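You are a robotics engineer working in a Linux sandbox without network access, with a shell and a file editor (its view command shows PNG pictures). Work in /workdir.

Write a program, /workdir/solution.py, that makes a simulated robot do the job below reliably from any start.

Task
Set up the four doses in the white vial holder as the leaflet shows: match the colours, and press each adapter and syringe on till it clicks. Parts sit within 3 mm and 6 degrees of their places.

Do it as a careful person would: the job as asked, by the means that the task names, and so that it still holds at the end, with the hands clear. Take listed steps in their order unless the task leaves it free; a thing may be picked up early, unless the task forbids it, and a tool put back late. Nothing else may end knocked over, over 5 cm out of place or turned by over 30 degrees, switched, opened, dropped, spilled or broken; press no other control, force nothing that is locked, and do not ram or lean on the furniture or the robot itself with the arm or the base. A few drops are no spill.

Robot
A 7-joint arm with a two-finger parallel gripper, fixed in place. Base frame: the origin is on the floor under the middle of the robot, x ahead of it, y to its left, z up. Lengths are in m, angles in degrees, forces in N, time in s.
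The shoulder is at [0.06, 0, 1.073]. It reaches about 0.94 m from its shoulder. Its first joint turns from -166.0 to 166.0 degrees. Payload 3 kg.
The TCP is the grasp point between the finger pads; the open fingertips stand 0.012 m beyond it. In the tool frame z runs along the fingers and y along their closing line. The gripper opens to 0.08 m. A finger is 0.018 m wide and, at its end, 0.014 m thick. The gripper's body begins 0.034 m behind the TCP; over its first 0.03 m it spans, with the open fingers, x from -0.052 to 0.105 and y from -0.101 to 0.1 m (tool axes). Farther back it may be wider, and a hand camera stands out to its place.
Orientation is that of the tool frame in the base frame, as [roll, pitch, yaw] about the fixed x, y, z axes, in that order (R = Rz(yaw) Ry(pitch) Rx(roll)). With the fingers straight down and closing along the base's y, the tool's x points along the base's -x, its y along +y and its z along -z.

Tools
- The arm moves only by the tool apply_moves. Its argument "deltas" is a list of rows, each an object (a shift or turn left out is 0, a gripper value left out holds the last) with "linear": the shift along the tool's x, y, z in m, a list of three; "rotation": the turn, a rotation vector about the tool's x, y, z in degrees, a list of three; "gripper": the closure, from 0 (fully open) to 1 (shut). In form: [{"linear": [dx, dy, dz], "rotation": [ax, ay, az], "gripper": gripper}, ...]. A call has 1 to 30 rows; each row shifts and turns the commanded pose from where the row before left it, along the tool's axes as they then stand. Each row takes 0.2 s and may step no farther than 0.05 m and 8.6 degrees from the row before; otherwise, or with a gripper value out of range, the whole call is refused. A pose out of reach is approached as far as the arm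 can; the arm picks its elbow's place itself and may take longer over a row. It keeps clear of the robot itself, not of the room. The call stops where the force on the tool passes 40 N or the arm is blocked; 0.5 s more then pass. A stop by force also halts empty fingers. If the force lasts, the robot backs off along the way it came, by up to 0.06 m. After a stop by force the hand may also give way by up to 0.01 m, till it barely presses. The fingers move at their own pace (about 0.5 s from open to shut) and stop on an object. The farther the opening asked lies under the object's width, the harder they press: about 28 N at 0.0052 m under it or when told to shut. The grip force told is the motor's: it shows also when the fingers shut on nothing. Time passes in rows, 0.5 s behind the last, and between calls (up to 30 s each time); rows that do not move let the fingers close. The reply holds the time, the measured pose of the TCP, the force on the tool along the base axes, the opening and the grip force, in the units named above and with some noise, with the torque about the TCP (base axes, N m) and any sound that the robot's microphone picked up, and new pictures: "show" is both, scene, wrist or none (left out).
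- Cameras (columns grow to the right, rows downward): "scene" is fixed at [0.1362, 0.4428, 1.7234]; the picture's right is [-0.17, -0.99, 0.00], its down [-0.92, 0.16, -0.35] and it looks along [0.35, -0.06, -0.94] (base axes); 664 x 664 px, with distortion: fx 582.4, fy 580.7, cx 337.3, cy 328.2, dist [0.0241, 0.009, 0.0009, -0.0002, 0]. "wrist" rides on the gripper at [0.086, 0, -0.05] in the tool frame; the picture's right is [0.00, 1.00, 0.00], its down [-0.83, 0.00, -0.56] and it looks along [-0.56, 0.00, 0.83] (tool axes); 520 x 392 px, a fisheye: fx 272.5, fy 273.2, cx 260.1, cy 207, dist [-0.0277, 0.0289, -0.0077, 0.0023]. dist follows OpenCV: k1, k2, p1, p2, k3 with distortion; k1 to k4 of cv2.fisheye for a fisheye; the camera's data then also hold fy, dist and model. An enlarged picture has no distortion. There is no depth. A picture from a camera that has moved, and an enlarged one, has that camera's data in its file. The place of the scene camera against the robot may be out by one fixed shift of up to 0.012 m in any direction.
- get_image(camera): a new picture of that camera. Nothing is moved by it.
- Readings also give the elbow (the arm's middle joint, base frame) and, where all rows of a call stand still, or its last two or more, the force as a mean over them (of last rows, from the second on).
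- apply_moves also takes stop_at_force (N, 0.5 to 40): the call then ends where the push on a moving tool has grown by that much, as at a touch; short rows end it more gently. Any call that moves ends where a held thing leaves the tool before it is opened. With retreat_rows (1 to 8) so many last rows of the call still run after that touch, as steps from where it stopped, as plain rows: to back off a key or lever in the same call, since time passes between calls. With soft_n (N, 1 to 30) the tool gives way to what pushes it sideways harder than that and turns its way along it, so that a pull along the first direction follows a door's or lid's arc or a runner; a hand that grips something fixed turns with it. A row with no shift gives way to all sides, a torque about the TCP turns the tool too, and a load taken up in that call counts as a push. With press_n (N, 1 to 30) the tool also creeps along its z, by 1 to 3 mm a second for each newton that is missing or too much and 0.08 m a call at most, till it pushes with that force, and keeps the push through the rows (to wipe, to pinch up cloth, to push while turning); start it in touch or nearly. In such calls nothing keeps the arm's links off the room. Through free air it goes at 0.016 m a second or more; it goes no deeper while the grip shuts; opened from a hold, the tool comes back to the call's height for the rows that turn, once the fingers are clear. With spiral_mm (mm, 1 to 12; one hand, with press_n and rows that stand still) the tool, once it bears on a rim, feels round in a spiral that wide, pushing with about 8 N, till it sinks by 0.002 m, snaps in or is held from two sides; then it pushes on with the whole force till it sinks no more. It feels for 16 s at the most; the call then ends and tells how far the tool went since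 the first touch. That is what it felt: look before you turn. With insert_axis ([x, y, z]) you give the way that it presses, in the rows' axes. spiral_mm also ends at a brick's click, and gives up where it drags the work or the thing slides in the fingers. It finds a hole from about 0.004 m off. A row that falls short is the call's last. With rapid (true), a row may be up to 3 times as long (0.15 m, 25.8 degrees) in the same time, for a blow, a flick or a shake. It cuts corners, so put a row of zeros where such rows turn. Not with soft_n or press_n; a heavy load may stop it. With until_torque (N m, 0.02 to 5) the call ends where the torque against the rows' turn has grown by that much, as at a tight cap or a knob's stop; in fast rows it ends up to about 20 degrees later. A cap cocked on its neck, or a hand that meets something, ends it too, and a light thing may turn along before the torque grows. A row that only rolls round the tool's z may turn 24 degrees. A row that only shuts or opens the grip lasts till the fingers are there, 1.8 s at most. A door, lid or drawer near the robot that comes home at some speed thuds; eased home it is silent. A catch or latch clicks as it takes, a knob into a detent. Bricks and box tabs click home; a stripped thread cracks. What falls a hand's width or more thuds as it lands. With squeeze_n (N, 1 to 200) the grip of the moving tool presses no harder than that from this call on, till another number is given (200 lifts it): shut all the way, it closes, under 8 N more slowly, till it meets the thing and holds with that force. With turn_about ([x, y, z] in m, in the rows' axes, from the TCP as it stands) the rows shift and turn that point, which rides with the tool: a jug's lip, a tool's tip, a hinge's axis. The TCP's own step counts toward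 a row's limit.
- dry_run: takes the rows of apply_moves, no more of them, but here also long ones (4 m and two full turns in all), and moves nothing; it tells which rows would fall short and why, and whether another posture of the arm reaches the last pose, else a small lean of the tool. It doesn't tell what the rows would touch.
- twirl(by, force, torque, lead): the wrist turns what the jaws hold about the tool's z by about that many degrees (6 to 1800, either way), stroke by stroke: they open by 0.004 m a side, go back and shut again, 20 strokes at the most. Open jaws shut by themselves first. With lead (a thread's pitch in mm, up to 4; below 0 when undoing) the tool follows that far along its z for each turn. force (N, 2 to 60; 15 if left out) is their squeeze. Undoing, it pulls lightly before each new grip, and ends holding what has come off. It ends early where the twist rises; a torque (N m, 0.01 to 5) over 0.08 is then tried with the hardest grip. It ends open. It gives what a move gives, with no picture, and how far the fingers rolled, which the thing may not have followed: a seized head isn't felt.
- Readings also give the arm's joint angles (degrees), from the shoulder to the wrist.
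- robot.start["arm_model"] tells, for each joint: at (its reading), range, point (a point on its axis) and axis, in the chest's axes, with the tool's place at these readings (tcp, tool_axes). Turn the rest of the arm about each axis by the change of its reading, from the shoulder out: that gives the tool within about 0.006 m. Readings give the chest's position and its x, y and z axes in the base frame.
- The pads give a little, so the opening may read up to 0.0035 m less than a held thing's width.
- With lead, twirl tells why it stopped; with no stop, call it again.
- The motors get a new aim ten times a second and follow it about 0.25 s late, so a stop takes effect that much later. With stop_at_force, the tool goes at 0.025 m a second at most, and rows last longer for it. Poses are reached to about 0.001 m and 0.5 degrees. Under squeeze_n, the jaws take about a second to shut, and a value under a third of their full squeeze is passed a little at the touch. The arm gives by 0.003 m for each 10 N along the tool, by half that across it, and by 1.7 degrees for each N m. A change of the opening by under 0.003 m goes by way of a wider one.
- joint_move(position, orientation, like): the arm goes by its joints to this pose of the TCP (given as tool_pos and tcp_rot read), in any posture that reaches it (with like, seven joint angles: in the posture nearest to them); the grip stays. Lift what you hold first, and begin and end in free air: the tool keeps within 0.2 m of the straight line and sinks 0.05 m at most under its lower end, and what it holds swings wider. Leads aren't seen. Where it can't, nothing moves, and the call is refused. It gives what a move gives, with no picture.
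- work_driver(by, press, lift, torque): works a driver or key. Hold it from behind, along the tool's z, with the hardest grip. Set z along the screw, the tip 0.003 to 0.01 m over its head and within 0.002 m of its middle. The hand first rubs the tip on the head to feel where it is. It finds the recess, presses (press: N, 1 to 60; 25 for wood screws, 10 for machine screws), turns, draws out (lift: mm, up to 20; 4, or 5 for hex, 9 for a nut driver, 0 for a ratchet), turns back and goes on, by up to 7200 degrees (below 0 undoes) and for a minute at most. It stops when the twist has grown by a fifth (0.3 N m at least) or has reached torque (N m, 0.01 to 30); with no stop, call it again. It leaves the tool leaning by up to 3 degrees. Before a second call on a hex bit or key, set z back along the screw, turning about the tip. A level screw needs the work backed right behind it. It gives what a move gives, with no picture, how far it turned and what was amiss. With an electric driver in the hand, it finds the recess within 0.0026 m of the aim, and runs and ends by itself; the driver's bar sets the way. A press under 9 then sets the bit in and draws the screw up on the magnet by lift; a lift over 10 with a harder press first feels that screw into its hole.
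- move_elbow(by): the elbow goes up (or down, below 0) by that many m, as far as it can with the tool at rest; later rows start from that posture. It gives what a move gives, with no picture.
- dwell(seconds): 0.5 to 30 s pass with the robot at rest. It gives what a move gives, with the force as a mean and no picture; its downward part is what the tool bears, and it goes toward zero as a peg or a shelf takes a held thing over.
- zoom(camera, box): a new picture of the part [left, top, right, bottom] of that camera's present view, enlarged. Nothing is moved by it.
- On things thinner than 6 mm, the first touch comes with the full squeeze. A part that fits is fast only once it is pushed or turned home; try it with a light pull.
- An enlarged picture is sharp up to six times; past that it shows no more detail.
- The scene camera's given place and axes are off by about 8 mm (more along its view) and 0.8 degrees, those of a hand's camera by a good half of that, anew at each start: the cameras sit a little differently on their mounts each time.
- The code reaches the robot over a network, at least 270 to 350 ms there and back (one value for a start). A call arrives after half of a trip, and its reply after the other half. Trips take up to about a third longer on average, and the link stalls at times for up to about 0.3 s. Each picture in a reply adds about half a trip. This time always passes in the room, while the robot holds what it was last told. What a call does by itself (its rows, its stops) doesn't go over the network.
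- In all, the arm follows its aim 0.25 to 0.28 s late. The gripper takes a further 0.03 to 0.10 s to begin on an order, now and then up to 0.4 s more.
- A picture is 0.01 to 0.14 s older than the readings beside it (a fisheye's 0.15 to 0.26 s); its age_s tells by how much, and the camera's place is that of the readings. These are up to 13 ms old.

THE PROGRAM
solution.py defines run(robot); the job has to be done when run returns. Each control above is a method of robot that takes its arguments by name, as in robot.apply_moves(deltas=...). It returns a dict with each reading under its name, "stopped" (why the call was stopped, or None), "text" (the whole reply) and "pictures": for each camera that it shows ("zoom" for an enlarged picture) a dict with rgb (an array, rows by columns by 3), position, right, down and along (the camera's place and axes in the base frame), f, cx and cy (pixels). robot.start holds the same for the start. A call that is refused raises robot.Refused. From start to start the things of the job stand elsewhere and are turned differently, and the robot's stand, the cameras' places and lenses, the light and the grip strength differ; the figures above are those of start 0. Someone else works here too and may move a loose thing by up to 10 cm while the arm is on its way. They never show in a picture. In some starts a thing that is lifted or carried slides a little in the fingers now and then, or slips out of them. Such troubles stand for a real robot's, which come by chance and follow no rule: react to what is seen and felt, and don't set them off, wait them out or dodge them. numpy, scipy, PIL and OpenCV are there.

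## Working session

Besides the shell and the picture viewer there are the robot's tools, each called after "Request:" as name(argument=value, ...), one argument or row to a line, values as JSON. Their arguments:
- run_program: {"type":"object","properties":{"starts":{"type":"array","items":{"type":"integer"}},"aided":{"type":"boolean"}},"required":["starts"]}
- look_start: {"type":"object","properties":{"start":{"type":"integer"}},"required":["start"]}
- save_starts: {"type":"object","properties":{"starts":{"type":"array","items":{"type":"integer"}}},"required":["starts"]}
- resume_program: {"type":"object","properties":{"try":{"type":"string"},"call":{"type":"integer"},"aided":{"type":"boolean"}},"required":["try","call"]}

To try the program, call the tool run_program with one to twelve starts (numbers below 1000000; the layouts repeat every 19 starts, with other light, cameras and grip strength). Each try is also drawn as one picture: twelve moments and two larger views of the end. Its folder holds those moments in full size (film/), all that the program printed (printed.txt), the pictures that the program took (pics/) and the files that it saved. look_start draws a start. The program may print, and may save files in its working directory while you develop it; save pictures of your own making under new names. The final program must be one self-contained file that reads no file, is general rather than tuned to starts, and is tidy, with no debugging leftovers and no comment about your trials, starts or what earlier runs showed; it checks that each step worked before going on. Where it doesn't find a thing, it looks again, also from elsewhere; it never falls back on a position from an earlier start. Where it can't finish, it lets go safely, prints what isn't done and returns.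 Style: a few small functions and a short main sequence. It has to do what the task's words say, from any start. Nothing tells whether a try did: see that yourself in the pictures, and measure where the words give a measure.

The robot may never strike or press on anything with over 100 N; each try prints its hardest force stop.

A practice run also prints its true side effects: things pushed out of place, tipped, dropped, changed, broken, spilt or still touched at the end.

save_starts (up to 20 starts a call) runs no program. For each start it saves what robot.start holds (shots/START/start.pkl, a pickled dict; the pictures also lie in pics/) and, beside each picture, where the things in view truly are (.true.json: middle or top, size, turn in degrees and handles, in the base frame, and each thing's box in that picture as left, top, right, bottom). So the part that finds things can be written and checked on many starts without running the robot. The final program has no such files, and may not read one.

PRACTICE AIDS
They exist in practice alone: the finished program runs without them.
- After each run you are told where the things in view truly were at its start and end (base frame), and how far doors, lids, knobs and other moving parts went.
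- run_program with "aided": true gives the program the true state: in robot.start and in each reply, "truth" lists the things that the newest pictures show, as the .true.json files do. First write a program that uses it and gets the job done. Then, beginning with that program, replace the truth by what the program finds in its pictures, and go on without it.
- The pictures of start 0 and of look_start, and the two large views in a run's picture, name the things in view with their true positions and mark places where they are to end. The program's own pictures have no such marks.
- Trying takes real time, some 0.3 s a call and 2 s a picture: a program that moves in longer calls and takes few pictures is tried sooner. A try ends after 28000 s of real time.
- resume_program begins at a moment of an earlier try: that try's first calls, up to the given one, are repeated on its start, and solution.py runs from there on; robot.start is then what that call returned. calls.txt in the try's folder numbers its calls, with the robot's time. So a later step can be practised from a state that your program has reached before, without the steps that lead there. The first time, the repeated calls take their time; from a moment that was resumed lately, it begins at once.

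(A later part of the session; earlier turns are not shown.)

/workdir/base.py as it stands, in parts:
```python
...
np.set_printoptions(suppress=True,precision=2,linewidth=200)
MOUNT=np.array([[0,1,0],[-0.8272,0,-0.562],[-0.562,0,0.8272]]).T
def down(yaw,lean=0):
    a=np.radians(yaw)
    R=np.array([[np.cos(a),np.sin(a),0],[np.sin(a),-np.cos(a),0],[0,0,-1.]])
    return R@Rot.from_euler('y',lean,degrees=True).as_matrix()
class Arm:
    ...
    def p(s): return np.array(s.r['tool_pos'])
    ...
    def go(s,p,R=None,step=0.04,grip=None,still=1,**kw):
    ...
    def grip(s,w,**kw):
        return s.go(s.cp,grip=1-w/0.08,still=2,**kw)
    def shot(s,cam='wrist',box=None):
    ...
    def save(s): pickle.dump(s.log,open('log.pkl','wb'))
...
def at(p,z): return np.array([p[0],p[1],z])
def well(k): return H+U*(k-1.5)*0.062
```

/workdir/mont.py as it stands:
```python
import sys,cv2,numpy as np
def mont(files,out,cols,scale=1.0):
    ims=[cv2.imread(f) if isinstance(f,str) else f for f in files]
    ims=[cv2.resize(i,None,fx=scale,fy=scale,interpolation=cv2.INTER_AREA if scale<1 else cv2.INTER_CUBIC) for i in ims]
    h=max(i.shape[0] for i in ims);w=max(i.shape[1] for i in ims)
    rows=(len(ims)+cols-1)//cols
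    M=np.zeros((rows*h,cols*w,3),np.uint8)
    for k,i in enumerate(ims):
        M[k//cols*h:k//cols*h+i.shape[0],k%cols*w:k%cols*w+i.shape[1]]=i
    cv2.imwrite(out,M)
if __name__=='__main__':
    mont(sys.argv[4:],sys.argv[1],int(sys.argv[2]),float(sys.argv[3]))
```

View /workdir/tmp/a.png

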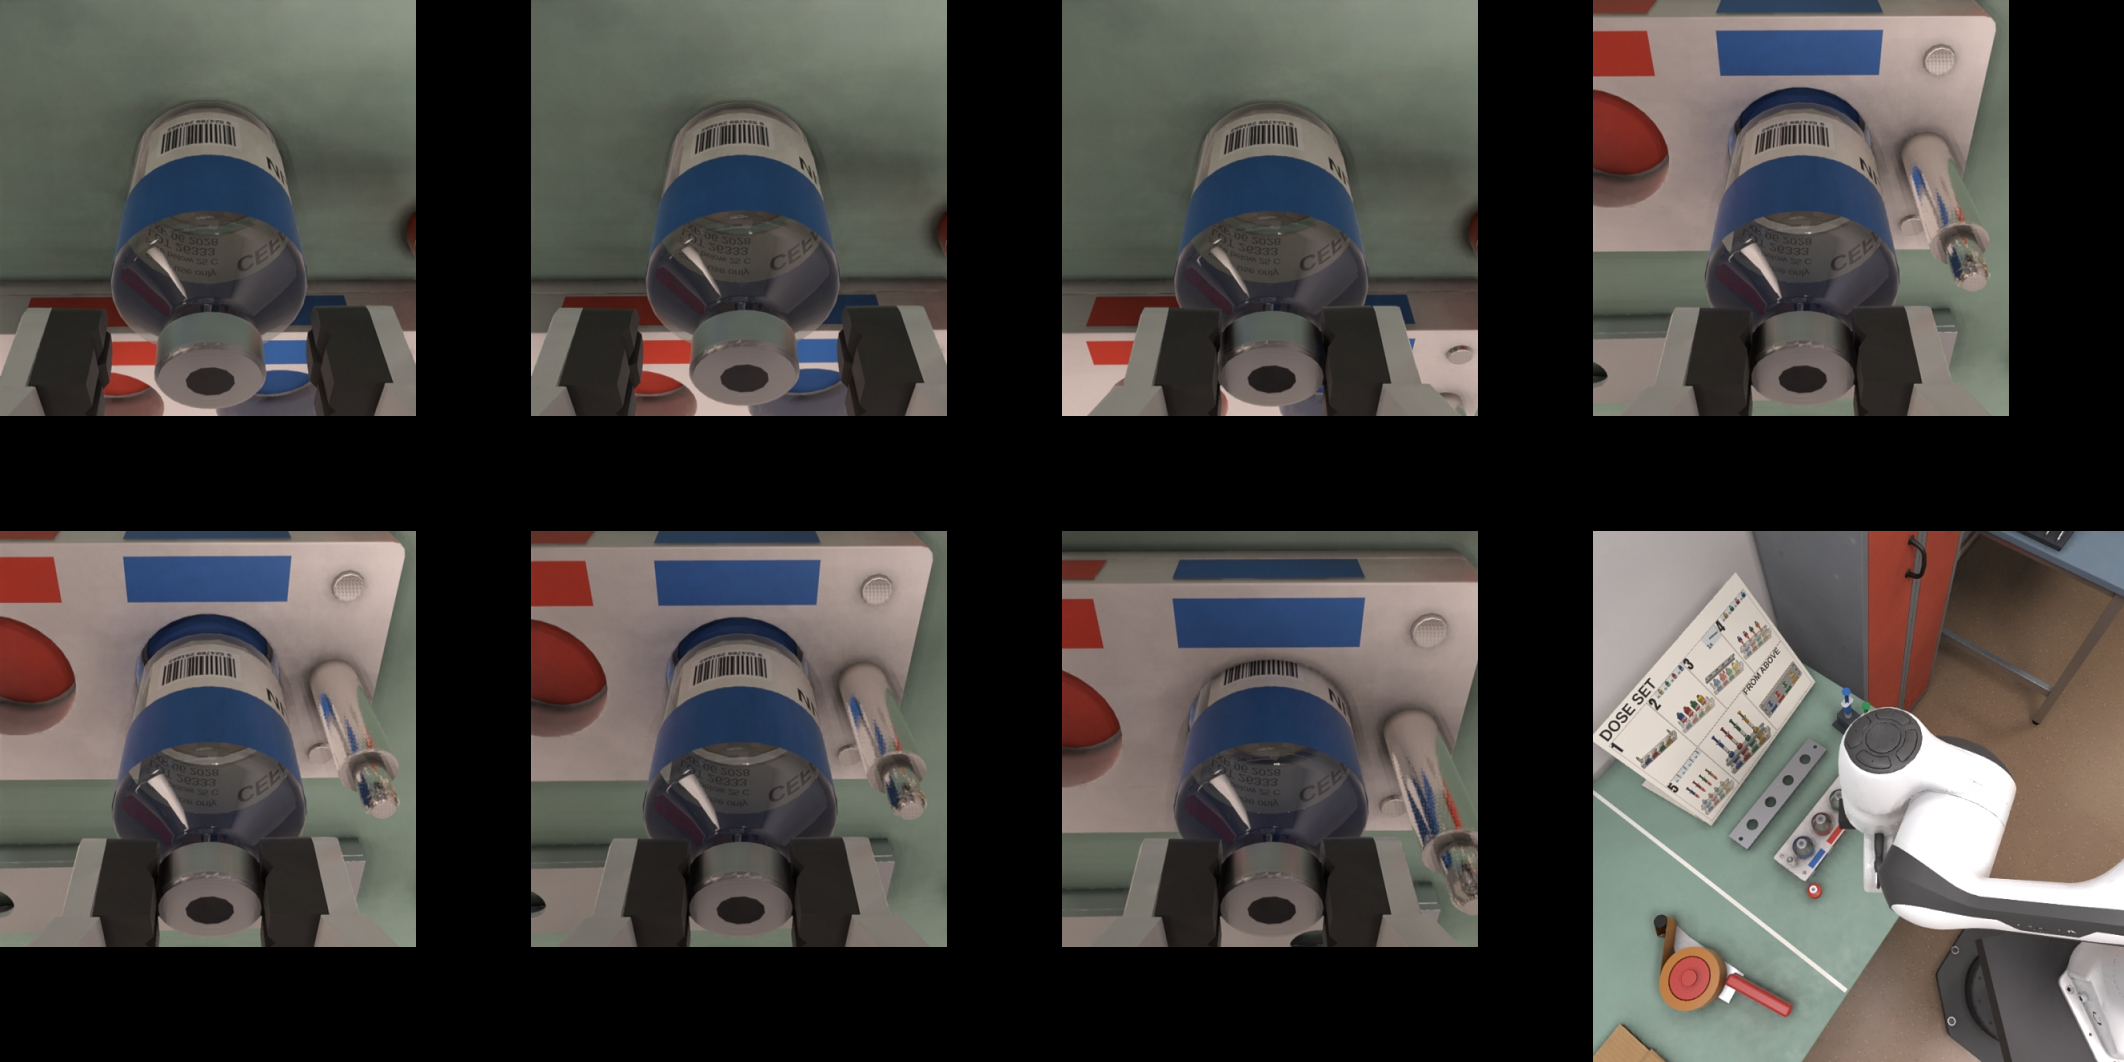

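```bash
cd /workdir; tail -3 runs/006_start0/calls.txt; sed -i 's/MOUNT=np.array(\[\[0,1,0\],\[-0.8272,0,-0.562\],\[-0.562,0,0.8272\]\]).T/MOUNT=np.array([[0,1,0],[-0.8282,0,-0.5605],[-0.5605,0,0.8282]]).T/' base.py; cat base.py > solution.py; cat >> solution.py <<'E'
B=[160,130,360,330]
def run(robot):
    A=Arm(robot); A.cR=down(260)
    P=[0.5335,0.5783];R=down(136)
    A.go(at(P,0.90),R,grip=0.1)
    A.go(at(P,0.754))
    A.shot()
    A.grip(0)
    A.go(at(P,0.86))
    A.go(at(H,0.86),down(134.95))
    A.go(at(H,0.838))
    A.shot();A.shot('wrist',[160,0,360,392])
    A.go(A.cp-0.04*Z,step=0.004,stop_at_force=5)
    A.shot()
    A.grip(0.07)
    A.go(A.cp+0.09*Z)
    A.shot()
    for k,(P,yaw) in enumerate([([0.355,0.345],225),([0.306,0.529],225),([0.4305,0.264],180),([0.502,0.145],180)]):
        R=down(yaw)
        A.go(at(P,0.92),R,grip=0.6)
        A.go(at(P,0.775))
        A.grip(0)
        A.shot('wrist',B)
        A.go(at(P,0.90))
        R=down(225 if k<3 else 180)
        A.go(at(well(k),0.90),R)
        A.go(at(well(k),0.855),R)
        A.shot('wrist',B)
        A.go(A.cp-0.03*Z,step=0.002,stop_at_force=3)
        if k==0:
            for i in range(18):
                A.go(A.cp-0.001*Z,still=2)
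                if A.r['mean force'][2]>28: break
        else:
            A.go(A.cp-0.02*Z,step=0.002,stop_at_force=28)
        A.shot('wrist',B)
        A.grip(0.03)
        A.go(A.cp+0.09*Z)
    A.shot()
    A.go([0.33,0.40,1.05],down(180))
    A.save()
E
```

```text
70 94.0 s apply_moves
71 97.9 s apply_moves
72 98.2 s get_image
```

Request:
resume_program(
  try="006_start0",
  call=71,
)

```text
start 0: the program ran to its end; ended at 234 s after 85 calls; force stops 0; side effects: none; picture: runs/007_start0/film.png
truly, at the start (base frame, m): neck plate middle [0.534, 0.578, 0.746], turned -44.0 degrees; blue band vial middle [0.343, 0.455, 0.775], turned -144.0 degrees; red band vial middle [0.198, 0.53, 0.775], turned -67.0 degrees; green band vial middle [0.389, 0.726, 0.775], turned -62.0 degrees; yellow band vial middle [0.278, 0.63, 0.775], turned -23.0 degrees; blue vial adapter middle [0.355, 0.345, 0.757], turned -53.0 degrees; blue band syringe middle [0.682, 0.402, 0.811], turned -51.0 degrees; red vial adapter middle [0.306, 0.529, 0.757], turned 39.0 degrees; red band syringe middle [0.597, 0.332, 0.811], turned -51.0 degrees; green vial adapter middle [0.43, 0.264, 0.757], turned 114.0 degrees; green band syringe middle [0.64, 0.367, 0.811], turned -51.0 degrees; yellow vial adapter middle [0.502, 0.145, 0.757], turned 25.0 degrees; yellow band syringe middle [0.551, 0.297, 0.811], turned -51.0 degrees
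truly, at the end (base frame, m): neck plate middle [0.458, 0.472, 0.799], turned -45.0 degrees; blue band vial middle [0.391, 0.538, 0.781], turned -145.0 degrees; red band vial middle [0.436, 0.494, 0.781], turned -67.0 degrees; green band vial middle [0.48, 0.45, 0.781], turned -61.0 degrees; yellow band vial middle [0.523, 0.406, 0.781], turned -99.0 degrees; blue vial adapter middle [0.392, 0.538, 0.824], turned -54.0 degrees; blue band syringe middle [0.682, 0.402, 0.811], turned -51.0 degrees; red vial adapter middle [0.436, 0.494, 0.824], turned 38.0 degrees; red band syringe middle [0.597, 0.332, 0.811], turned -51.0 degrees; green vial adapter middle [0.48, 0.45, 0.824], turned 159.0 degrees; green band syringe middle [0.64, 0.367, 0.811], turned -51.0 degrees; yellow vial adapter middle [0.523, 0.405, 0.824], turned 24.0 degrees; yellow band syringe middle [0.551, 0.297, 0.811], turned -51.0 degrees; syringe stand middle [0.617, 0.349, 0.76], turned -51.0 degrees
truly, parts that move: brown ward carton right bottom flap turns from 90 (shut) to 0 (open) degrees: -0 at the start, -0 to -0 on the way, -0 at the end; brown ward carton right wall turns from 90 (shut) to 0 (open) degrees: 2 at the start, 2 to 2 on the way, 2 at the end; brown ward carton right top flap turns from 90 (shut) to 0 (open) degrees: -0 at the start, -0 to -0 on the way, -0 at the end; left spill locker door turns from 0 (shut) to 105 (open) degrees: 0 at the start, 0 to 0 on the way, 0 at the end
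w's line, as far along as the tool got"]
go [479.16 449.82 828.9 ] err [ 2.24  1.58 12.7 ] [ 0.49 -0.21  0.  ] t 203.1 F [-2.2, -2.2, 20.2] [0.02, 0.07, -0.03] w 0.0134 28.4 ['heard: snap']
  cam-cmd [ 2.18  1.78 12.76] [ 0.49 -0.23 -0.03] read-cam [ 0.06 -0.2  -0.06] [0.01 0.02 0.03]
go [479.16 449.82 828.9 ] err [ 2.44  1.58 13.1 ] [ 0.57 -0.28  0.  ] t 206.3 F [-0.12, 0.17, 0.0] [0.01, 0.02, 0.01] w 0.0298 0.1 []
go [479.16 449.82 918.9 ] err [ 0.64 -0.32  0.6 ] [ 0.07 -0.21 -0.  ] t 208.0 F [-0.1, -0.1, -0.3] [0.0, 0.0, 0.01] w 0.0298 0.2 []
go [502. 145. 920.] err [-0.5 -0.8 -0.4] [-0.1  0.  -0.2] t 210.7 F [0.6, 0.2, 0.3] [0.02, 0.02, -0.02] w 0.0317 0.1 []
go [502. 145. 775.] err [-0.8  0.  -1.1] [-0.1  0.  -0.2] t 212.6 F [-0.4, 0.1, 0.7] [-0.02, 0.01, 0.03] w 0.0317 0.1 []
go [502. 145. 775.] err [-0.8 -0.1 -0.8] [-0.1  0.  -0.2] t 214.3 F [-0.26, -0.39, 0.94] [0.01, 0.0, 0.03] w 0.0137 27.8 []
  cam-cmd [-0.86  0.3  -0.43] [-0.21 -0.05 -0.14] read-cam [ 0.06 -0.4  -0.37] [ 0.11  0.05 -0.06]
go [502. 145. 900.] err [-0.1 -0.7 -1.1] [-0.1  0.  -0.2] t 216.8 F [0.3, 0.0, 0.2] [0.0, -0.01, -0.05] w 0.0137 27.6 []
go [522.96 405.94 900.  ] err [ 0.24 -0.04 -0.5 ] [-0.1  0.  -0.1] t 219.4 F [-0.4, 0.0, -0.2] [0.01, -0.01, -0.02] w 0.0137 28.1 []
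go [522.96 405.94 855.  ] err [ 1.14 -0.34  0.  ] [-0.1  0.  -0.1] t 220.9 F [-0.3, 0.6, -0.7] [-0.03, 0.01, 0.02] w 0.0137 28.3 []
  cam-cmd [1.3  0.28 0.51] [-0.2  -0.07 -0.13] read-cam [-0.16 -0.62 -0.51] [0.1  0.07 0.03]
go [522.96 405.94 825.  ] err [ 0.94 -0.14 23.6 ] [-0.1  0.  -0.2] t 223.4 F [0.2, -0.2, 1.0] [-0.01, 0.02, 0.01] w 0.0137 27.7 ["stopped in row 5: the force on the tool changed by as much as was asked; the commanded pose now lies on the row's line, as far along as the tool got"]
go [522.96 405.94 828.6 ] err [ 1.74  0.66 12.5 ] [ 0.1 -0.2 -0.2] t 226.7 F [-5.6, -4.1, 24.4] [-0.16, 0.08, -0.01] w 0.0137 28.4 ['heard: snap']
  cam-cmd [ 1.59  1.04 12.34] [-0.02 -0.29 -0.13] read-cam [ 0.15 -0.38  0.16] [ 0.12  0.09 -0.07]
go [522.96 405.94 828.6 ] err [ 2.04  0.96 13.  ] [-0.  -0.3 -0.2] t 229.8 F [-0.17, -0.47, 0.14] [0.01, 0.03, 0.0] w 0.0297 0.1 []
go [522.96 405.94 918.6 ] err [-0.06  0.86  0.2 ] [-0.  -0.3 -0.1] t 231.5 F [-0.7, -0.6, 0.2] [-0.02, 0.0, -0.01] w 0.0297 0.2 []
  cam-cmd [0.2  1.12 0.16] [-0.06 -0.31 -0.12] read-cam [-0.27 -0.26  0.04] [0.06 0.01 0.02]
go [ 330.  400. 1050.] err [0.1 1.1 0.1] [-0.  -0.3 -0.2] t 234.3 F [0.0, 0.2, 0.3] [-0.02, -0.03, -0.01] w 0.0297 0.1 []
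```

```bash
cd /workdir; R=runs/007_start0; grep -v cam-cmd $R/printed.txt | sed 's/the force on the tool changed.*got/F/' | cut -c1-175  | head -56; ls $R/pics; tail -2 $R/calls.txt; python3 mont.py tmp/a.png 4 0.9 $(ls $R/pics/*.png | tail -n +3| tail -19 | head -12)
```

```text
go [533.5 578.3 900. ] err [ 1.2 -0.4 -1.5] [-0.21  0.07 -0.2 ] t 99.0 F [-0.1, 0.1, -0.7] [0.02, 0.03, 0.02] w 0.0724 0.0 []
go [533.5 578.3 754. ] err [ 0.5 -0.7 -1.3] [-0.21  0.07 -0.1 ] t 100.8 F [-0.2, 0.0, 0.1] [0.03, 0.0, -0.02] w 0.0724 0.1 []
go [533.5 578.3 754. ] err [ 0.5 -0.6 -0.8] [-0.14 -0.   -0.1 ] t 103.1 F [-0.08, -0.3, 0.29] [-0.01, 0.01, 0.01] w 0.0506 28.3 []
go [533.5 578.3 860. ] err [ 1.4  0.1 -2.7] [-0.21  0.07 -0.1 ] t 104.8 F [0.4, 0.3, -2.1] [-0.01, 0.01, -0.01] w 0.0506 28.3 []
go [457.26 471.76 860.  ] err [-0.76  0.84 -1.4 ] [-0.21 -0.07 -0.25] t 106.7 F [-0.2, -0.1, -2.0] [0.02, -0.01, -0.01] w 0.0506 27.8 []
go [457.26 471.76 838.  ] err [-0.26  0.14 -1.2 ] [-0.21 -0.07 -0.25] t 108.0 F [0.0, 0.6, -1.3] [-0.01, -0.01, -0.01] w 0.0506 28.0 []
go [457.26 471.76 798.  ] err [0.64 0.34 7.8 ] [-0.21 -0.07 -0.25] t 112.1 F [0.7, 0.0, -0.2] [0.17, 0.15, 0.06] w 0.0506 28.1 ["stopped in row 11: F"]
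go [457.26 471.76 805.8 ] err [0.54 0.24 0.  ] [-0.14  0.   -0.25] t 114.3 F [0.08, -0.34, 0.08] [0.01, 0.01, -0.02] w 0.0698 0.1 []
go [457.26 471.76 895.8 ] err [1.04 0.84 0.6 ] [-0.21 -0.07 -0.25] t 116.0 F [-0.1, -0.7, -0.7] [0.0, 0.0, 0.02] w 0.0698 0.1 []
go [355. 345. 920.] err [-0.5  0.5  0.2] [-0.    0.14  0.1 ] t 119.8 F [0.2, 0.0, -0.1] [-0.01, -0.01, -0.02] w 0.0317 0.1 []
go [355. 345. 775.] err [-0.1 -0.8 -0.5] [-0.07  0.21 -0.1 ] t 121.7 F [0.3, 0.0, 0.4] [-0.01, -0.03, 0.04] w 0.0317 0.0 []
go [355. 345. 775.] err [-0.1 -0.7 -0.2] [ 0.    0.14 -0.1 ] t 123.4 F [0.08, -0.32, 0.65] [-0.02, -0.01, 0.01] w 0.0139 27.8 []
go [355. 345. 900.] err [ 0.8 -0.7 -0.7] [-0.07  0.21 -0.1 ] t 125.9 F [0.5, 0.0, 0.3] [0.02, 0.01, -0.02] w 0.0139 27.9 []
go [391.56 537.58 900.  ] err [ 0.94  1.22 -0.8 ] [ 0.    0.14 -0.  ] t 128.0 F [0.1, -0.7, -0.2] [-0.01, 0.0, -0.03] w 0.0139 28.2 []
go [391.56 537.58 855.  ] err [ 1.54  0.62 -1.3 ] [ 0.    0.14 -0.1 ] t 129.5 F [-0.2, 0.4, -0.1] [-0.06, -0.01, 0.0] w 0.0139 27.5 []
go [391.56 537.58 825.  ] err [ 0.64  0.82 23.5 ] [ 0.    0.14 -0.1 ] t 131.9 F [-0.4, -0.2, -0.6] [0.02, -0.01, -0.01] w 0.0139 28.2 ["stopped in row 5: F"]
go [391.56 537.58 847.5 ] err [0.64 0.42 0.9 ] [ 0.    0.14 -0.1 ] t 133.4 F [-0.39, -0.29, 1.99] [0.01, -0.03, 0.02] w 0.0139 28.0 []
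go [391.56 537.58 846.5 ] err [0.64 0.42 1.9 ] [ 0.    0.14 -0.1 ] t 134.9 F [-0.26, -0.49, 2.41] [-0.07, 0.0, -0.01] w 0.0139 27.9 []
go [391.56 537.58 845.5 ] err [0.64 0.52 2.6 ] [ 0.    0.14 -0.  ] t 136.4 F [0.21, -0.8, 4.14] [-0.06, 0.0, -0.02] w 0.0139 28.2 []
go [391.56 537.58 844.5 ] err [0.44 0.92 3.3 ] [ 0.    0.14 -0.1 ] t 137.9 F [-0.46, -1.05, 5.81] [-0.07, 0.01, 0.02] w 0.0139 28.2 []
go [391.56 537.58 843.5 ] err [0.54 1.22 4.  ] [ 0.    0.14 -0.1 ] t 139.4 F [-0.82, -1.98, 8.0] [-0.08, 0.05, -0.02] w 0.0139 28.4 []
go [391.56 537.58 842.5 ] err [0.54 1.02 4.9 ] [0.07 0.07 0.  ] t 140.9 F [-0.24, -0.15, 7.72] [-0.01, 0.0, 0.0] w 0.0139 28.0 []
go [391.56 537.58 841.5 ] err [0.54 1.12 5.8 ] [0.07 0.07 0.  ] t 142.4 F [-0.51, -0.05, 9.51] [-0.04, 0.0, 0.02] w 0.0139 28.0 []
go [391.56 537.58 840.5 ] err [0.54 1.12 6.1 ] [0.07 0.07 0.  ] t 143.9 F [-0.41, -0.34, 10.34] [-0.03, 0.02, -0.03] w 0.0139 27.3 []
go [391.56 537.58 839.5 ] err [0.54 1.22 6.9 ] [0.07 0.07 0.  ] t 145.3 F [-0.59, -0.94, 11.42] [-0.06, 0.01, -0.01] w 0.0139 27.9 []
go [391.56 537.58 838.5 ] err [0.84 1.32 7.4 ] [0.07 0.07 0.  ] t 146.8 F [-0.71, -1.58, 13.15] [-0.07, 0.04, 0.01] w 0.0139 28.5 []
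go [391.56 537.58 837.5 ] err [0.84 1.42 8.4 ] [0.07 0.07 0.  ] t 148.3 F [-0.94, -1.92, 14.06] [-0.07, 0.04, 0.03] w 0.0139 27.7 []
go [391.56 537.58 836.5 ] err [1.04 1.52 8.9 ] [0.07 0.07 0.  ] t 149.8 F [-1.41, -2.13, 14.64] [-0.11, 0.03, 0.01] w 0.0139 28.2 []
go [391.56 537.58 835.5 ] err [1.14 1.52 7.  ] [0.07 0.07 0.  ] t 151.3 F [-0.27, -1.48, 11.93] [-0.03, 0.0, -0.02] w 0.0139 28.0 ['heard: snap']
go [391.56 537.58 834.5 ] err [1.24 1.52 7.6 ] [0.14 0.   0.  ] t 152.8 F [-0.92, -1.7, 13.88] [-0.01, 0.02, -0.01] w 0.0139 28.2 []
go [391.56 537.58 833.5 ] err [0.94 1.62 8.5 ] [ 0.14 -0.   -0.1 ] t 154.3 F [0.03, -1.72, 14.27] [-0.05, -0.03, 0.0] w 0.0139 27.8 []
go [391.56 537.58 832.5 ] err [1.24 1.72 9.4 ] [ 0.14 -0.   -0.1 ] t 155.8 F [-0.17, -2.61, 15.79] [-0.07, -0.03, -0.02] w 0.0139 28.4 []
go [391.56 537.58 831.5 ] err [ 1.44  1.82 10.3 ] [ 0.14 -0.   -0.1 ] t 157.2 F [-1.22, -3.27, 18.1] [-0.1, 0.03, -0.01] w 0.0139 27.9 []
go [391.56 537.58 830.5 ] err [ 1.24  1.92 11.2 ] [ 0.21 -0.07 -0.1 ] t 158.7 F [-0.99, -4.27, 20.02] [-0.07, -0.04, 0.01] w 0.0139 27.8 []
go [391.56 537.58 830.5 ] err [ 0.34  1.72 11.4 ] [ 0.21 -0.07 -0.1 ] t 161.7 F [0.01, -0.18, -0.04] [0.0, -0.01, -0.03] w 0.0301 0.0 []
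go [391.56 537.58 920.5 ] err [ 0.24  0.72 -0.7 ] [-0.   -0.14 -0.2 ] t 163.5 F [0.2, 0.4, 0.5] [0.01, -0.01, 0.01] w 0.0301 0.1 []
go [306. 529. 920.] err [0.9 0.8 0. ] [-0.07 -0.07 -0.2 ] t 165.2 F [0.3, -0.9, 0.1] [-0.03, 0.0, -0.01] w 0.0324 0.0 []
go [306. 529. 775.] err [ 0.1 -0.2  0.1] [-0.14  0.   -0.3 ] t 167.1 F [-0.9, -0.5, 0.1] [-0.02, 0.02, 0.02] w 0.0324 0.0 []
go [306. 529. 775.] err [ 0.1 -0.1  0.2] [-0.14  0.   -0.3 ] t 168.7 F [-0.08, -0.07, 0.58] [0.03, -0.02, -0.02] w 0.0143 28.2 []
go [306. 529. 900.] err [ 0.9  0.3 -0.1] [-0.14  0.   -0.3 ] t 171.1 F [0.8, 0.8, -0.5] [-0.01, -0.03, 0.05] w 0.0143 27.7 []
go [435.36 493.7  900.  ] err [ 0.64 -0.3  -0.3 ] [-0.14  0.   -0.3 ] t 173.0 F [0.1, 0.1, -0.2] [0.01, 0.01, 0.02] w 0.0143 27.9 []
go [435.36 493.7  855.  ] err [ 0.74  0.4  -0.3 ] [-0.14  0.   -0.3 ] t 174.5 F [-0.5, 0.7, 0.6] [0.0, 0.0, -0.02] w 0.0143 27.9 []
go [435.36 493.7  825.  ] err [ 0.94  0.4  23.8 ] [-0.14  0.   -0.3 ] t 177.0 F [-0.2, -0.2, 0.4] [0.02, -0.03, 0.0] w 0.0143 28.0 ["stopped in row 6: F"]
go [435.36 493.7  828.8 ] err [ 1.64  1.6  12.7 ] [ 0.28 -0.28 -0.3 ] t 180.3 F [-1.9, -2.9, 22.1] [-0.06, -0.02, 0.0] w 0.0143 28.0 ['heard: snap']
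go [435.36 493.7  828.8 ] err [ 1.24  1.6  13.  ] [ 0.35 -0.35 -0.3 ] t 183.4 F [0.02, 0.08, 0.3] [0.0, 0.03, 0.02] w 0.03 0.1 []
go [435.36 493.7  918.8 ] err [0.84 0.8  1.  ] [-0.14 -0.28 -0.3 ] t 185.1 F [0.5, -0.2, 0.9] [-0.01, 0.02, 0.02] w 0.03 0.1 []
go [430.5 264.  920. ] err [-0.4 -0.8  0.8] [ 0.   0.2 -0.4] t 187.3 F [-0.1, -0.8, 0.1] [0.03, 0.0, 0.01] w 0.0324 0.0 []
go [430.5 264.  775. ] err [-0.6 -1.   0. ] [-0.1  0.2 -0.3] t 189.2 F [-0.5, -0.3, -0.2] [0.02, -0.05, 0.0] w 0.0324 0.1 []
go [430.5 264.  775. ] err [-0.6 -0.9  0.1] [-0.1  0.2 -0.3] t 190.9 F [0.03, 0.04, 0.06] [0.0, -0.04, 0.02] w 0.0134 28.4 []
go [430.5 264.  900. ] err [ 0.3 -1.   1. ] [-0.   0.  -0.2] t 193.2 F [0.2, -0.9, 0.5] [-0.01, -0.01, 0.02] w 0.0134 28.1 []
go [479.16 449.82 900.  ] err [ 0.44 -0.52  0.3 ] [ 0.    0.14 -0.  ] t 195.7 F [0.5, 0.4, 0.8] [-0.03, -0.02, 0.02] w 0.0134 28.7 []
go [479.16 449.82 855.  ] err [ 0.74 -0.72  0.4 ] [ 0.    0.14 -0.  ] t 197.1 F [0.6, 0.2, 0.1] [-0.01, 0.01, 0.06] w 0.0134 27.8 []
go [479.16 449.82 825.  ] err [ 0.54 -0.02 23.9 ] [ 0.    0.14 -0.  ] t 199.8 F [0.4, 0.5, -1.1] [0.0, -0.01, -0.01] w 0.0134 27.9 ["stopped in row 6: F"]
go [479.16 449.82 828.9 ] err [ 2.24  1.58 12.7 ] [ 0.49 -0.21  0.  ] t 203.1 F [-2.2, -2.2, 20.2] [0.02, 0.07, -0.03] w 0.0134 28.4 ['heard: snap']
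go [479.16 449.82 828.9 ] err [ 2.44  1.58 13.1 ] [ 0.57 -0.28  0.  ] t 206.3 F [-0.12, 0.17, 0.0] [0.01, 0.02, 0.01] w 0.0298 0.1 []
go [479.16 449.82 918.9 ] err [ 0.64 -0.32  0.6 ] [ 0.07 -0.21 -0.  ] t 208.0 F [-0.1, -0.1, -0.3] [0.0, 0.0, 0.01] w 0.0298 0.2 []
092_wrist.json
092_wrist.png
098_wrist.json
098_wrist.png
099_zoom.json
099_zoom.png
101_wrist.json
101_wrist.png
105_wrist.json
105_wrist.png
110_zoom.json
110_zoom.png
115_zoom.json
115_zoom.png
138_zoom.json
138_zoom.png
145_zoom.json
145_zoom.png
150_zoom.json
150_zoom.png
153_zoom.json
153_zoom.png
160_zoom.json
160_zoom.png
165_zoom.json
165_zoom.png
168_zoom.json
168_zoom.png
175_zoom.json
175_zoom.png
180_zoom.json
180_zoom.png
183_zoom.json
183_zoom.png
187_wrist.json
187_wrist.png
155 231.8 s get_image
156 234.3 s apply_moves
```

View /workdir/tmp/a.png

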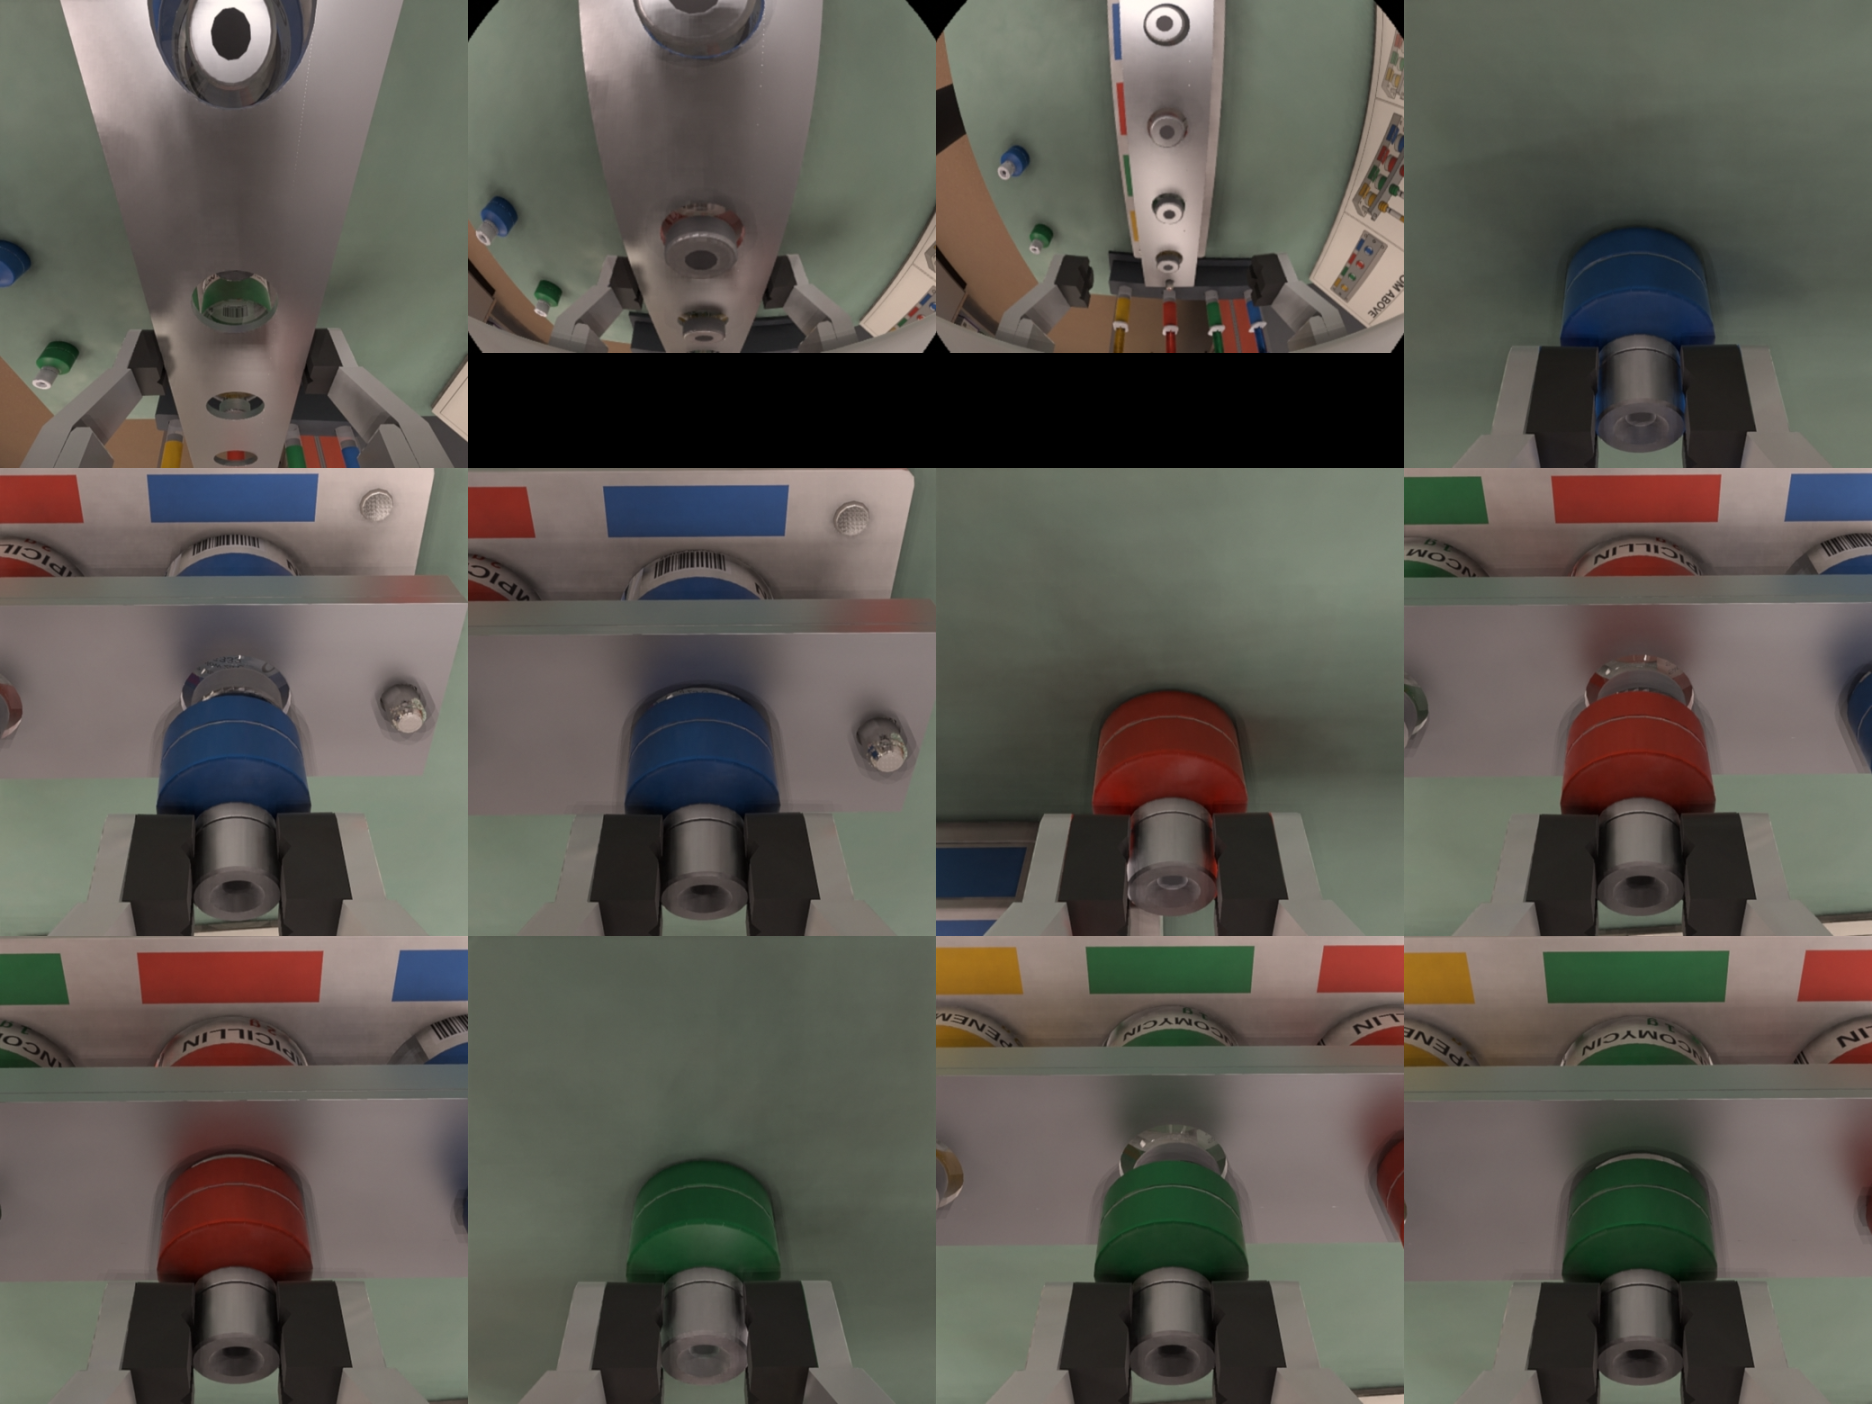

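```bash
cd /workdir; cat base.py > solution.py; cat >> solution.py <<'E'
B=[160,130,360,330]
def run(robot):
    A=Arm(robot); A.cR=down(180)
    for k,P in enumerate([[0.682,0.402],[0.597,0.332],[0.640,0.367],[0.551,0.297]]):
        R=down(129)
        A.go(at(P,1.03),R,grip=1-0.032/0.08)
        A.go(at(P,0.89))
        A.shot('wrist',B)
        if k==0:
            A.go(at(P,0.835),step=0.003,stop_at_force=2)
            A.shot('wrist',[180,230,340,390])
            A.go(A.cp+0.002*Z)
        else:
            A.go(at(P,0.844),step=0.01,stop_at_force=3)
        A.grip(0)
        A.shot('wrist',[130,130,390,390])
        A.go(at(P,0.89),step=0.01)
        A.go(at(P,1.0))
        A.shot('wrist',[130,130,390,390])
        R=down(314.95)
        A.go(at((well(k)+A.cp)/2,1.0),down(222))
        A.go(at(well(k),1.0),R)
        A.go(at(well(k),0.945),R)
        A.shot('wrist',[200,140,320,260])
        A.go(A.cp-0.03*Z,step=0.002,stop_at_force=3)
        A.shot('wrist',[200,140,320,260])
        for i in range(9):
            A.go(A.cp-0.002*Z,still=2)
            if A.r['mean force'][2]>25 or 'heard' in A.r: break
        A.shot('wrist',[130,130,390,390])
        A.go(at(A.cp,A.p[2]))
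        A.grip(0.03)
        A.go(A.cp+0.08*Z)
        A.go(A.cp,down(222))
    A.shot()
    A.go([0.33,0.40,1.05],down(180))
    A.save()
E
```

```text
(no output)
```

Request:
resume_program(
  try="007_start0",
  call=156,
)

```text
start 0: the program ran to its end; ended at 426 s after 115 calls; force stops 0; side effects: none; picture: runs/008_start0/film.png
truly, at the start (base frame, m): neck plate middle [0.534, 0.578, 0.746], turned -44.0 degrees; blue band vial middle [0.343, 0.455, 0.775], turned -144.0 degrees; red band vial middle [0.198, 0.53, 0.775], turned -67.0 degrees; green band vial middle [0.389, 0.726, 0.775], turned -62.0 degrees; yellow band vial middle [0.278, 0.63, 0.775], turned -23.0 degrees; blue vial adapter middle [0.355, 0.345, 0.757], turned -53.0 degrees; blue band syringe middle [0.682, 0.402, 0.811], turned -51.0 degrees; red vial adapter middle [0.306, 0.529, 0.757], turned 39.0 degrees; red band syringe middle [0.597, 0.332, 0.811], turned -51.0 degrees; green vial adapter middle [0.43, 0.264, 0.757], turned 114.0 degrees; green band syringe middle [0.64, 0.367, 0.811], turned -51.0 degrees; yellow vial adapter middle [0.502, 0.145, 0.757], turned 25.0 degrees; yellow band syringe middle [0.551, 0.297, 0.811], turned -51.0 degrees
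truly, at the end (base frame, m): neck plate middle [0.457, 0.472, 0.799], turned -45.0 degrees; blue band vial middle [0.392, 0.537, 0.781], turned -145.0 degrees; red band vial middle [0.436, 0.493, 0.781], turned -67.0 degrees; green band vial middle [0.48, 0.449, 0.781], turned -62.0 degrees; yellow band vial middle [0.523, 0.405, 0.781], turned -98.0 degrees; blue vial adapter middle [0.392, 0.537, 0.824], turned -55.0 degrees; blue band syringe middle [0.391, 0.538, 0.897], turned 134.0 degrees; red vial adapter middle [0.436, 0.493, 0.824], turned 38.0 degrees; red band syringe middle [0.436, 0.493, 0.897], turned 135.0 degrees; green vial adapter middle [0.48, 0.449, 0.824], turned 159.0 degrees; green band syringe middle [0.481, 0.45, 0.897], turned 135.0 degrees; yellow vial adapter middle [0.523, 0.405, 0.824], turned 23.0 degrees; yellow band syringe middle [0.524, 0.405, 0.897], turned 135.0 degrees; syringe stand middle [0.617, 0.349, 0.76], turned -51.0 degrees
truly, parts that move: left spill locker door turns from 0 (shut) to 105 (open) degrees: 0 at the start, 0 to 0 on the way, 0 at the end
4  -0.41] [-0.02 -0.22  0.02]
go [522.96 405.94 915.  ] err [ 0.34 -1.84 24.  ] [ 0.   -0.   -0.15] t 400.9 F [0.1, -0.3, 1.1] [-0.01, 0.05, 0.02] w 0.0159 28.1 ["stopped in row 6: the force on the tool changed by as much as was asked; the commanded pose now lies on the row's line, as far along as the tool got"]
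  cam-cmd [ 0.28 -1.81 -0.11] [-0.05  0.13 -0.11] read-cam [ 0.06 -0.03  0.11] [ 0.05 -0.13 -0.04]
go [522.96 405.94 937.  ] err [ 0.44 -1.44  1.8 ] [-0.07 -0.07 -0.15] t 402.9 F [0.17, -0.66, 3.52] [-0.08, 0.02, 0.0] w 0.0159 28.4 []
go [522.96 405.94 935.  ] err [ 0.04 -1.14  3.7 ] [-0.07 -0.21 -0.15] t 404.4 F [0.07, -0.85, 7.39] [-0.11, 0.01, -0.02] w 0.0159 28.4 []
go [522.96 405.94 933.  ] err [-0.46 -1.84  0.1 ] [-0.07 -0.07 -0.15] t 405.9 F [0.11, 0.56, -0.24] [-0.01, -0.02, 0.01] w 0.0159 28.2 []
go [522.96 405.94 931.  ] err [-0.06 -1.24  0.3 ] [ 0.07 -0.07 -0.15] t 407.3 F [0.22, 0.35, 1.13] [0.06, -0.06, 0.0] w 0.0159 28.2 []
go [522.96 405.94 929.  ] err [ 0.04 -1.04  1.3 ] [ 0.21 -0.07 -0.15] t 408.8 F [0.44, 1.11, 1.74] [0.17, -0.04, 0.01] w 0.0159 27.8 []
go [522.96 405.94 927.  ] err [ 0.24 -1.14  3.  ] [ 0.21 -0.21 -0.15] t 410.3 F [0.52, 0.45, 5.92] [0.05, -0.05, 0.0] w 0.0159 27.7 []
go [522.96 405.94 925.  ] err [ 0.24 -0.64  4.9 ] [ 0.14 -0.28 -0.15] t 411.7 F [0.72, -0.27, 9.26] [0.02, -0.01, -0.03] w 0.0159 27.8 []
go [522.96 405.94 923.  ] err [ 0.24 -0.74  6.8 ] [ 0.14 -0.28 -0.15] t 413.2 F [0.04, 0.13, 13.08] [-0.04, 0.0, 0.02] w 0.0159 28.3 []
go [522.96 405.94 921.  ] err [ 0.94 -0.34  8.8 ] [ 0.21 -0.35 -0.15] t 414.7 F [-0.24, -0.37, 16.47] [-0.03, 0.03, -0.01] w 0.0159 28.1 []
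  cam-cmd [0.92 0.09 9.03] [ 0.21 -0.18 -0.08] read-cam [ 0.02 -0.43 -0.23] [ 0.   -0.18 -0.07]
go [522.96 405.94 929.8 ] err [ 0.14 -1.14  0.2 ] [ 0.14 -0.28 -0.05] t 416.5 F [1.0, 0.9, 2.5] [0.09, -0.09, 0.0] w 0.0159 28.3 []
go [522.96 405.94 929.8 ] err [-0.26 -1.54 -0.2 ] [-0.07  0.07 -0.05] t 418.0 F [0.07, 0.0, 0.32] [0.02, -0.03, 0.01] w 0.0299 0.0 []
go [ 522.96  405.94 1009.8 ] err [-0.36 -1.14  0.2 ] [-0.07  0.07 -0.05] t 419.7 F [0.1, 0.0, -0.3] [0.02, 0.02, 0.0] w 0.0299 0.0 []
go [ 522.96  405.94 1009.8 ] err [-0.26 -1.24 -0.3 ] [ 0.14 -0.01 -0.1 ] t 423.1 F [0.2, 0.4, 1.0] [-0.02, 0.01, 0.01] w 0.0299 0.2 []
  cam-cmd [-0.55 -0.82 -0.2 ] [ 0.17 -0.03  0.02] read-cam [ 0.29 -0.42 -0.1 ] [-0.03  0.02 -0.12]
go [ 330.  400. 1050.] err [-0.8 -1.   0. ] [ 0.2  0.1 -0.3] t 426.1 F [-0.2, 0.3, -0.7] [0.0, -0.01, -0.01] w 0.0299 0.1 []
```

```bash
cd /workdir; R=runs/008_start0; grep -v cam-cmd $R/printed.txt | sed 's/the force on the tool changed.*got/F/' | cut -c1-175  | awk 'NR<=22 || /heard|stopped/ || (NR>=35 && NR<=44)'; python3 mont.py tmp/a.png 4 0.9 $(ls $R/pics/*zoom.png | head -7) $R/film/11*
```

```text
go [ 682.  402. 1030.] err [-0.6 -2.3 -1.4] [ 0.09  0.2  -0.3 ] t 233.6 F [-0.1, 0.1, -0.6] [0.02, 0.03, 0.02] w 0.0323 0.0 []
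go [682. 402. 890.] err [ 1.3 -2.8 -0.4] [ 0.06 -0.08 -0.3 ] t 235.5 F [-0.1, -0.1, 0.0] [0.03, 0.0, -0.02] w 0.0323 0.1 []
go [682. 402. 835.] err [-1.1 -1.3  6.4] [ 0.  -0.  -0.3] t 240.6 F [-0.3, -0.9, 1.9] [-0.04, 0.04, 0.01] w 0.0323 0.1 ["stopped in row 18: F"]
go [682.  402.  843.4] err [-0.2 -1.4  0.1] [ 0.06 -0.08 -0.3 ] t 242.6 F [0.2, 0.4, -0.5] [0.01, -0.01, 0.0] w 0.0323 0.1 []
go [682.  402.  843.4] err [-0.2 -1.4  0. ] [ 0.06 -0.08 -0.3 ] t 244.3 F [-0.05, -0.07, 0.0] [0.03, 0.01, 0.0] w 0.0157 28.2 []
go [682. 402. 890.] err [-0.3 -1.7 -0.5] [ 0.06 -0.08 -0.3 ] t 246.9 F [-0.9, 0.2, 0.1] [0.02, 0.05, 0.03] w 0.0157 28.4 []
go [ 682.  402. 1000.] err [ 0.  -2.2 -0.2] [ 0.06 -0.08 -0.3 ] t 248.6 F [-0.1, -0.3, 0.4] [-0.01, -0.02, -0.05] w 0.0103 28.4 []
go [ 536.78  469.79 1000.  ] err [-0.28 -0.39  0.4 ] [-0.15 -0.13 -0.5 ] t 252.6 F [-0.4, -0.5, 0.6] [0.02, -0.01, -0.03] w 0.0103 27.6 []
go [ 391.56  537.58 1000.  ] err [ 0.14 -0.88 -0.1 ] [-0.07  0.21 -0.25] t 256.1 F [0.3, -0.3, 0.1] [0.0, -0.02, 0.0] w 0.0103 27.6 []
go [391.56 537.58 945.  ] err [ 0.44 -0.28 -1.3 ] [ 0.    0.14 -0.35] t 257.6 F [-0.1, -0.2, -0.3] [0.01, 0.02, 0.03] w 0.0103 28.2 []
go [391.56 537.58 915.  ] err [ 0.04  0.02 21.7 ] [ 0.    0.28 -0.35] t 260.3 F [0.8, 0.4, 0.8] [0.04, 0.09, -0.01] w 0.0103 27.7 ['heard: snap', "stopped in row 6: F"]
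go [391.56 537.58 934.7 ] err [-0.06 -0.68  2.3 ] [ 0.14 -0.   -0.35] t 262.3 F [-0.43, 0.61, 1.99] [0.12, 0.14, -0.02] w 0.0103 27.9 []
go [391.56 537.58 932.7 ] err [ 0.34 -0.28  3.7 ] [-0.   -0.14 -0.35] t 263.8 F [-0.27, 0.39, 5.58] [0.05, 0.04, -0.03] w 0.0103 27.6 []
go [391.56 537.58 930.7 ] err [ 0.54 -0.38  5.7 ] [ 0.14 -0.14 -0.35] t 265.3 F [-0.73, 0.28, 9.4] [-0.04, 0.09, 0.0] w 0.0103 27.5 []
go [391.56 537.58 928.7 ] err [1.04 0.22 7.8 ] [ 0.07 -0.21 -0.35] t 266.8 F [-0.58, -0.7, 11.69] [-0.06, 0.1, 0.0] w 0.0103 28.2 []
go [391.56 537.58 926.7 ] err [1.04 0.12 9.6 ] [ 0.14 -0.28 -0.35] t 268.3 F [-0.54, -0.35, 14.99] [-0.07, 0.14, 0.02] w 0.0103 28.3 []
go [391.56 537.58 924.7 ] err [ 0.84  0.62 11.5 ] [ 0.14 -0.42 -0.35] t 269.7 F [-0.86, -0.9, 18.09] [-0.15, 0.09, -0.01] w 0.0104 27.9 []
go [391.56 537.58 922.7 ] err [ 0.94  1.22 13.2 ] [ 0.14 -0.42 -0.35] t 271.2 F [-0.83, -1.16, 21.62] [-0.13, 0.07, 0.03] w 0.0104 27.8 []
go [391.56 537.58 920.7 ] err [ 1.04  1.42 15.1 ] [ 0.28 -0.43 -0.25] t 272.7 F [-0.79, -0.94, 24.84] [-0.15, 0.12, 0.02] w 0.0104 28.2 []
go [391.56 537.58 918.7 ] err [ 1.04  2.02 16.9 ] [ 0.42 -0.43 -0.25] t 274.2 F [-1.02, -1.08, 28.28] [-0.12, 0.15, 0.02] w 0.0104 28.2 []
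go [391.56 537.58 935.6 ] err [ 0.24 -0.28  0.2 ] [-0.   -0.14 -0.35] t 276.0 F [-0.2, 0.8, -0.2] [0.09, 0.02, 0.04] w 0.0103 28.0 []
go [391.56 537.58 935.6 ] err [ 0.34 -0.58  1.5 ] [-0.07 -0.07 -0.35] t 277.7 F [-0.03, 0.05, 0.06] [0.02, 0.0, 0.0] w 0.0301 0.2 []
go [435.36 493.7  915.  ] err [ 0.04 -0.1  16.9 ] [ 0.    0.14 -0.15] t 310.3 F [0.3, 0.5, -0.2] [0.09, -0.03, 0.0] w 0.0159 27.9 ['heard: snap', "stopped in row 10: F"]
go [435.36 493.7  929.9 ] err [ 0.24 -0.1   1.9 ] [ 0.07  0.21 -0.15] t 312.4 F [0.23, 0.78, 3.47] [-0.04, 0.08, 0.04] w 0.0159 27.8 []
go [435.36 493.7  927.9 ] err [0.44 0.2  3.9 ] [ 0.    0.14 -0.15] t 313.8 F [-0.55, 0.07, 5.31] [-0.02, 0.03, 0.01] w 0.0159 28.0 []
go [435.36 493.7  925.9 ] err [0.54 0.1  5.8 ] [ 0.07  0.07 -0.15] t 315.3 F [-0.1, 0.1, 9.06] [-0.02, 0.04, 0.03] w 0.0159 28.4 []
go [435.36 493.7  923.9 ] err [0.84 0.2  7.7 ] [ 0.21 -0.07 -0.15] t 316.7 F [-0.32, 0.08, 12.49] [-0.03, 0.04, -0.03] w 0.0159 28.0 []
go [435.36 493.7  921.9 ] err [0.84 0.8  9.8 ] [ 0.28 -0.14 -0.15] t 318.2 F [-0.26, -0.5, 15.59] [-0.03, 0.04, -0.02] w 0.0159 27.6 []
go [435.36 493.7  919.9 ] err [ 0.74  0.9  11.6 ] [ 0.42 -0.14 -0.05] t 319.7 F [-0.55, -0.51, 18.76] [-0.02, 0.06, 0.02] w 0.0159 27.7 []
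go [435.36 493.7  917.9 ] err [ 2.04  1.2  13.  ] [ 0.49 -0.35 -0.05] t 321.2 F [-0.27, -0.08, 21.76] [-0.02, 0.03, 0.02] w 0.0159 27.6 []
go [435.36 493.7  915.9 ] err [ 2.04  1.5  14.  ] [ 0.56 -0.43 -0.15] t 322.6 F [0.02, -0.23, 22.81] [0.01, 0.0, 0.02] w 0.0159 28.3 []
go [435.36 493.7  913.9 ] err [ 1.64  1.5  15.5 ] [ 0.56 -0.43 -0.15] t 324.1 F [0.08, -0.22, 24.85] [-0.05, 0.0, -0.03] w 0.0159 28.1 []
go [435.36 493.7  929.4 ] err [ 0.24 -0.7   0.  ] [ 0.14 -0.   -0.05] t 325.9 F [0.0, 1.7, -0.1] [0.12, -0.1, 0.01] w 0.0159 27.3 []
go [479.16 449.82 915.  ] err [-0.06 -0.12 23.7 ] [ 0.14  0.14 -0.05] t 359.2 F [-0.9, -0.4, 0.2] [0.01, 0.01, 0.0] w 0.016 28.1 ["stopped in row 6: F"]
go [479.16 449.82 930.7 ] err [-0.26 -0.62  0.9 ] [ 0.28  0.28 -0.05] t 365.7 F [-0.7, 0.08, 1.4] [0.11, 0.14, 0.01] w 0.016 28.1 ['heard: snap']
go [522.96 405.94 915.  ] err [ 0.34 -1.84 24.  ] [ 0.   -0.   -0.15] t 400.9 F [0.1, -0.3, 1.1] [-0.01, 0.05, 0.02] w 0.0159 28.1 ["stopped in row 6: F"]
```

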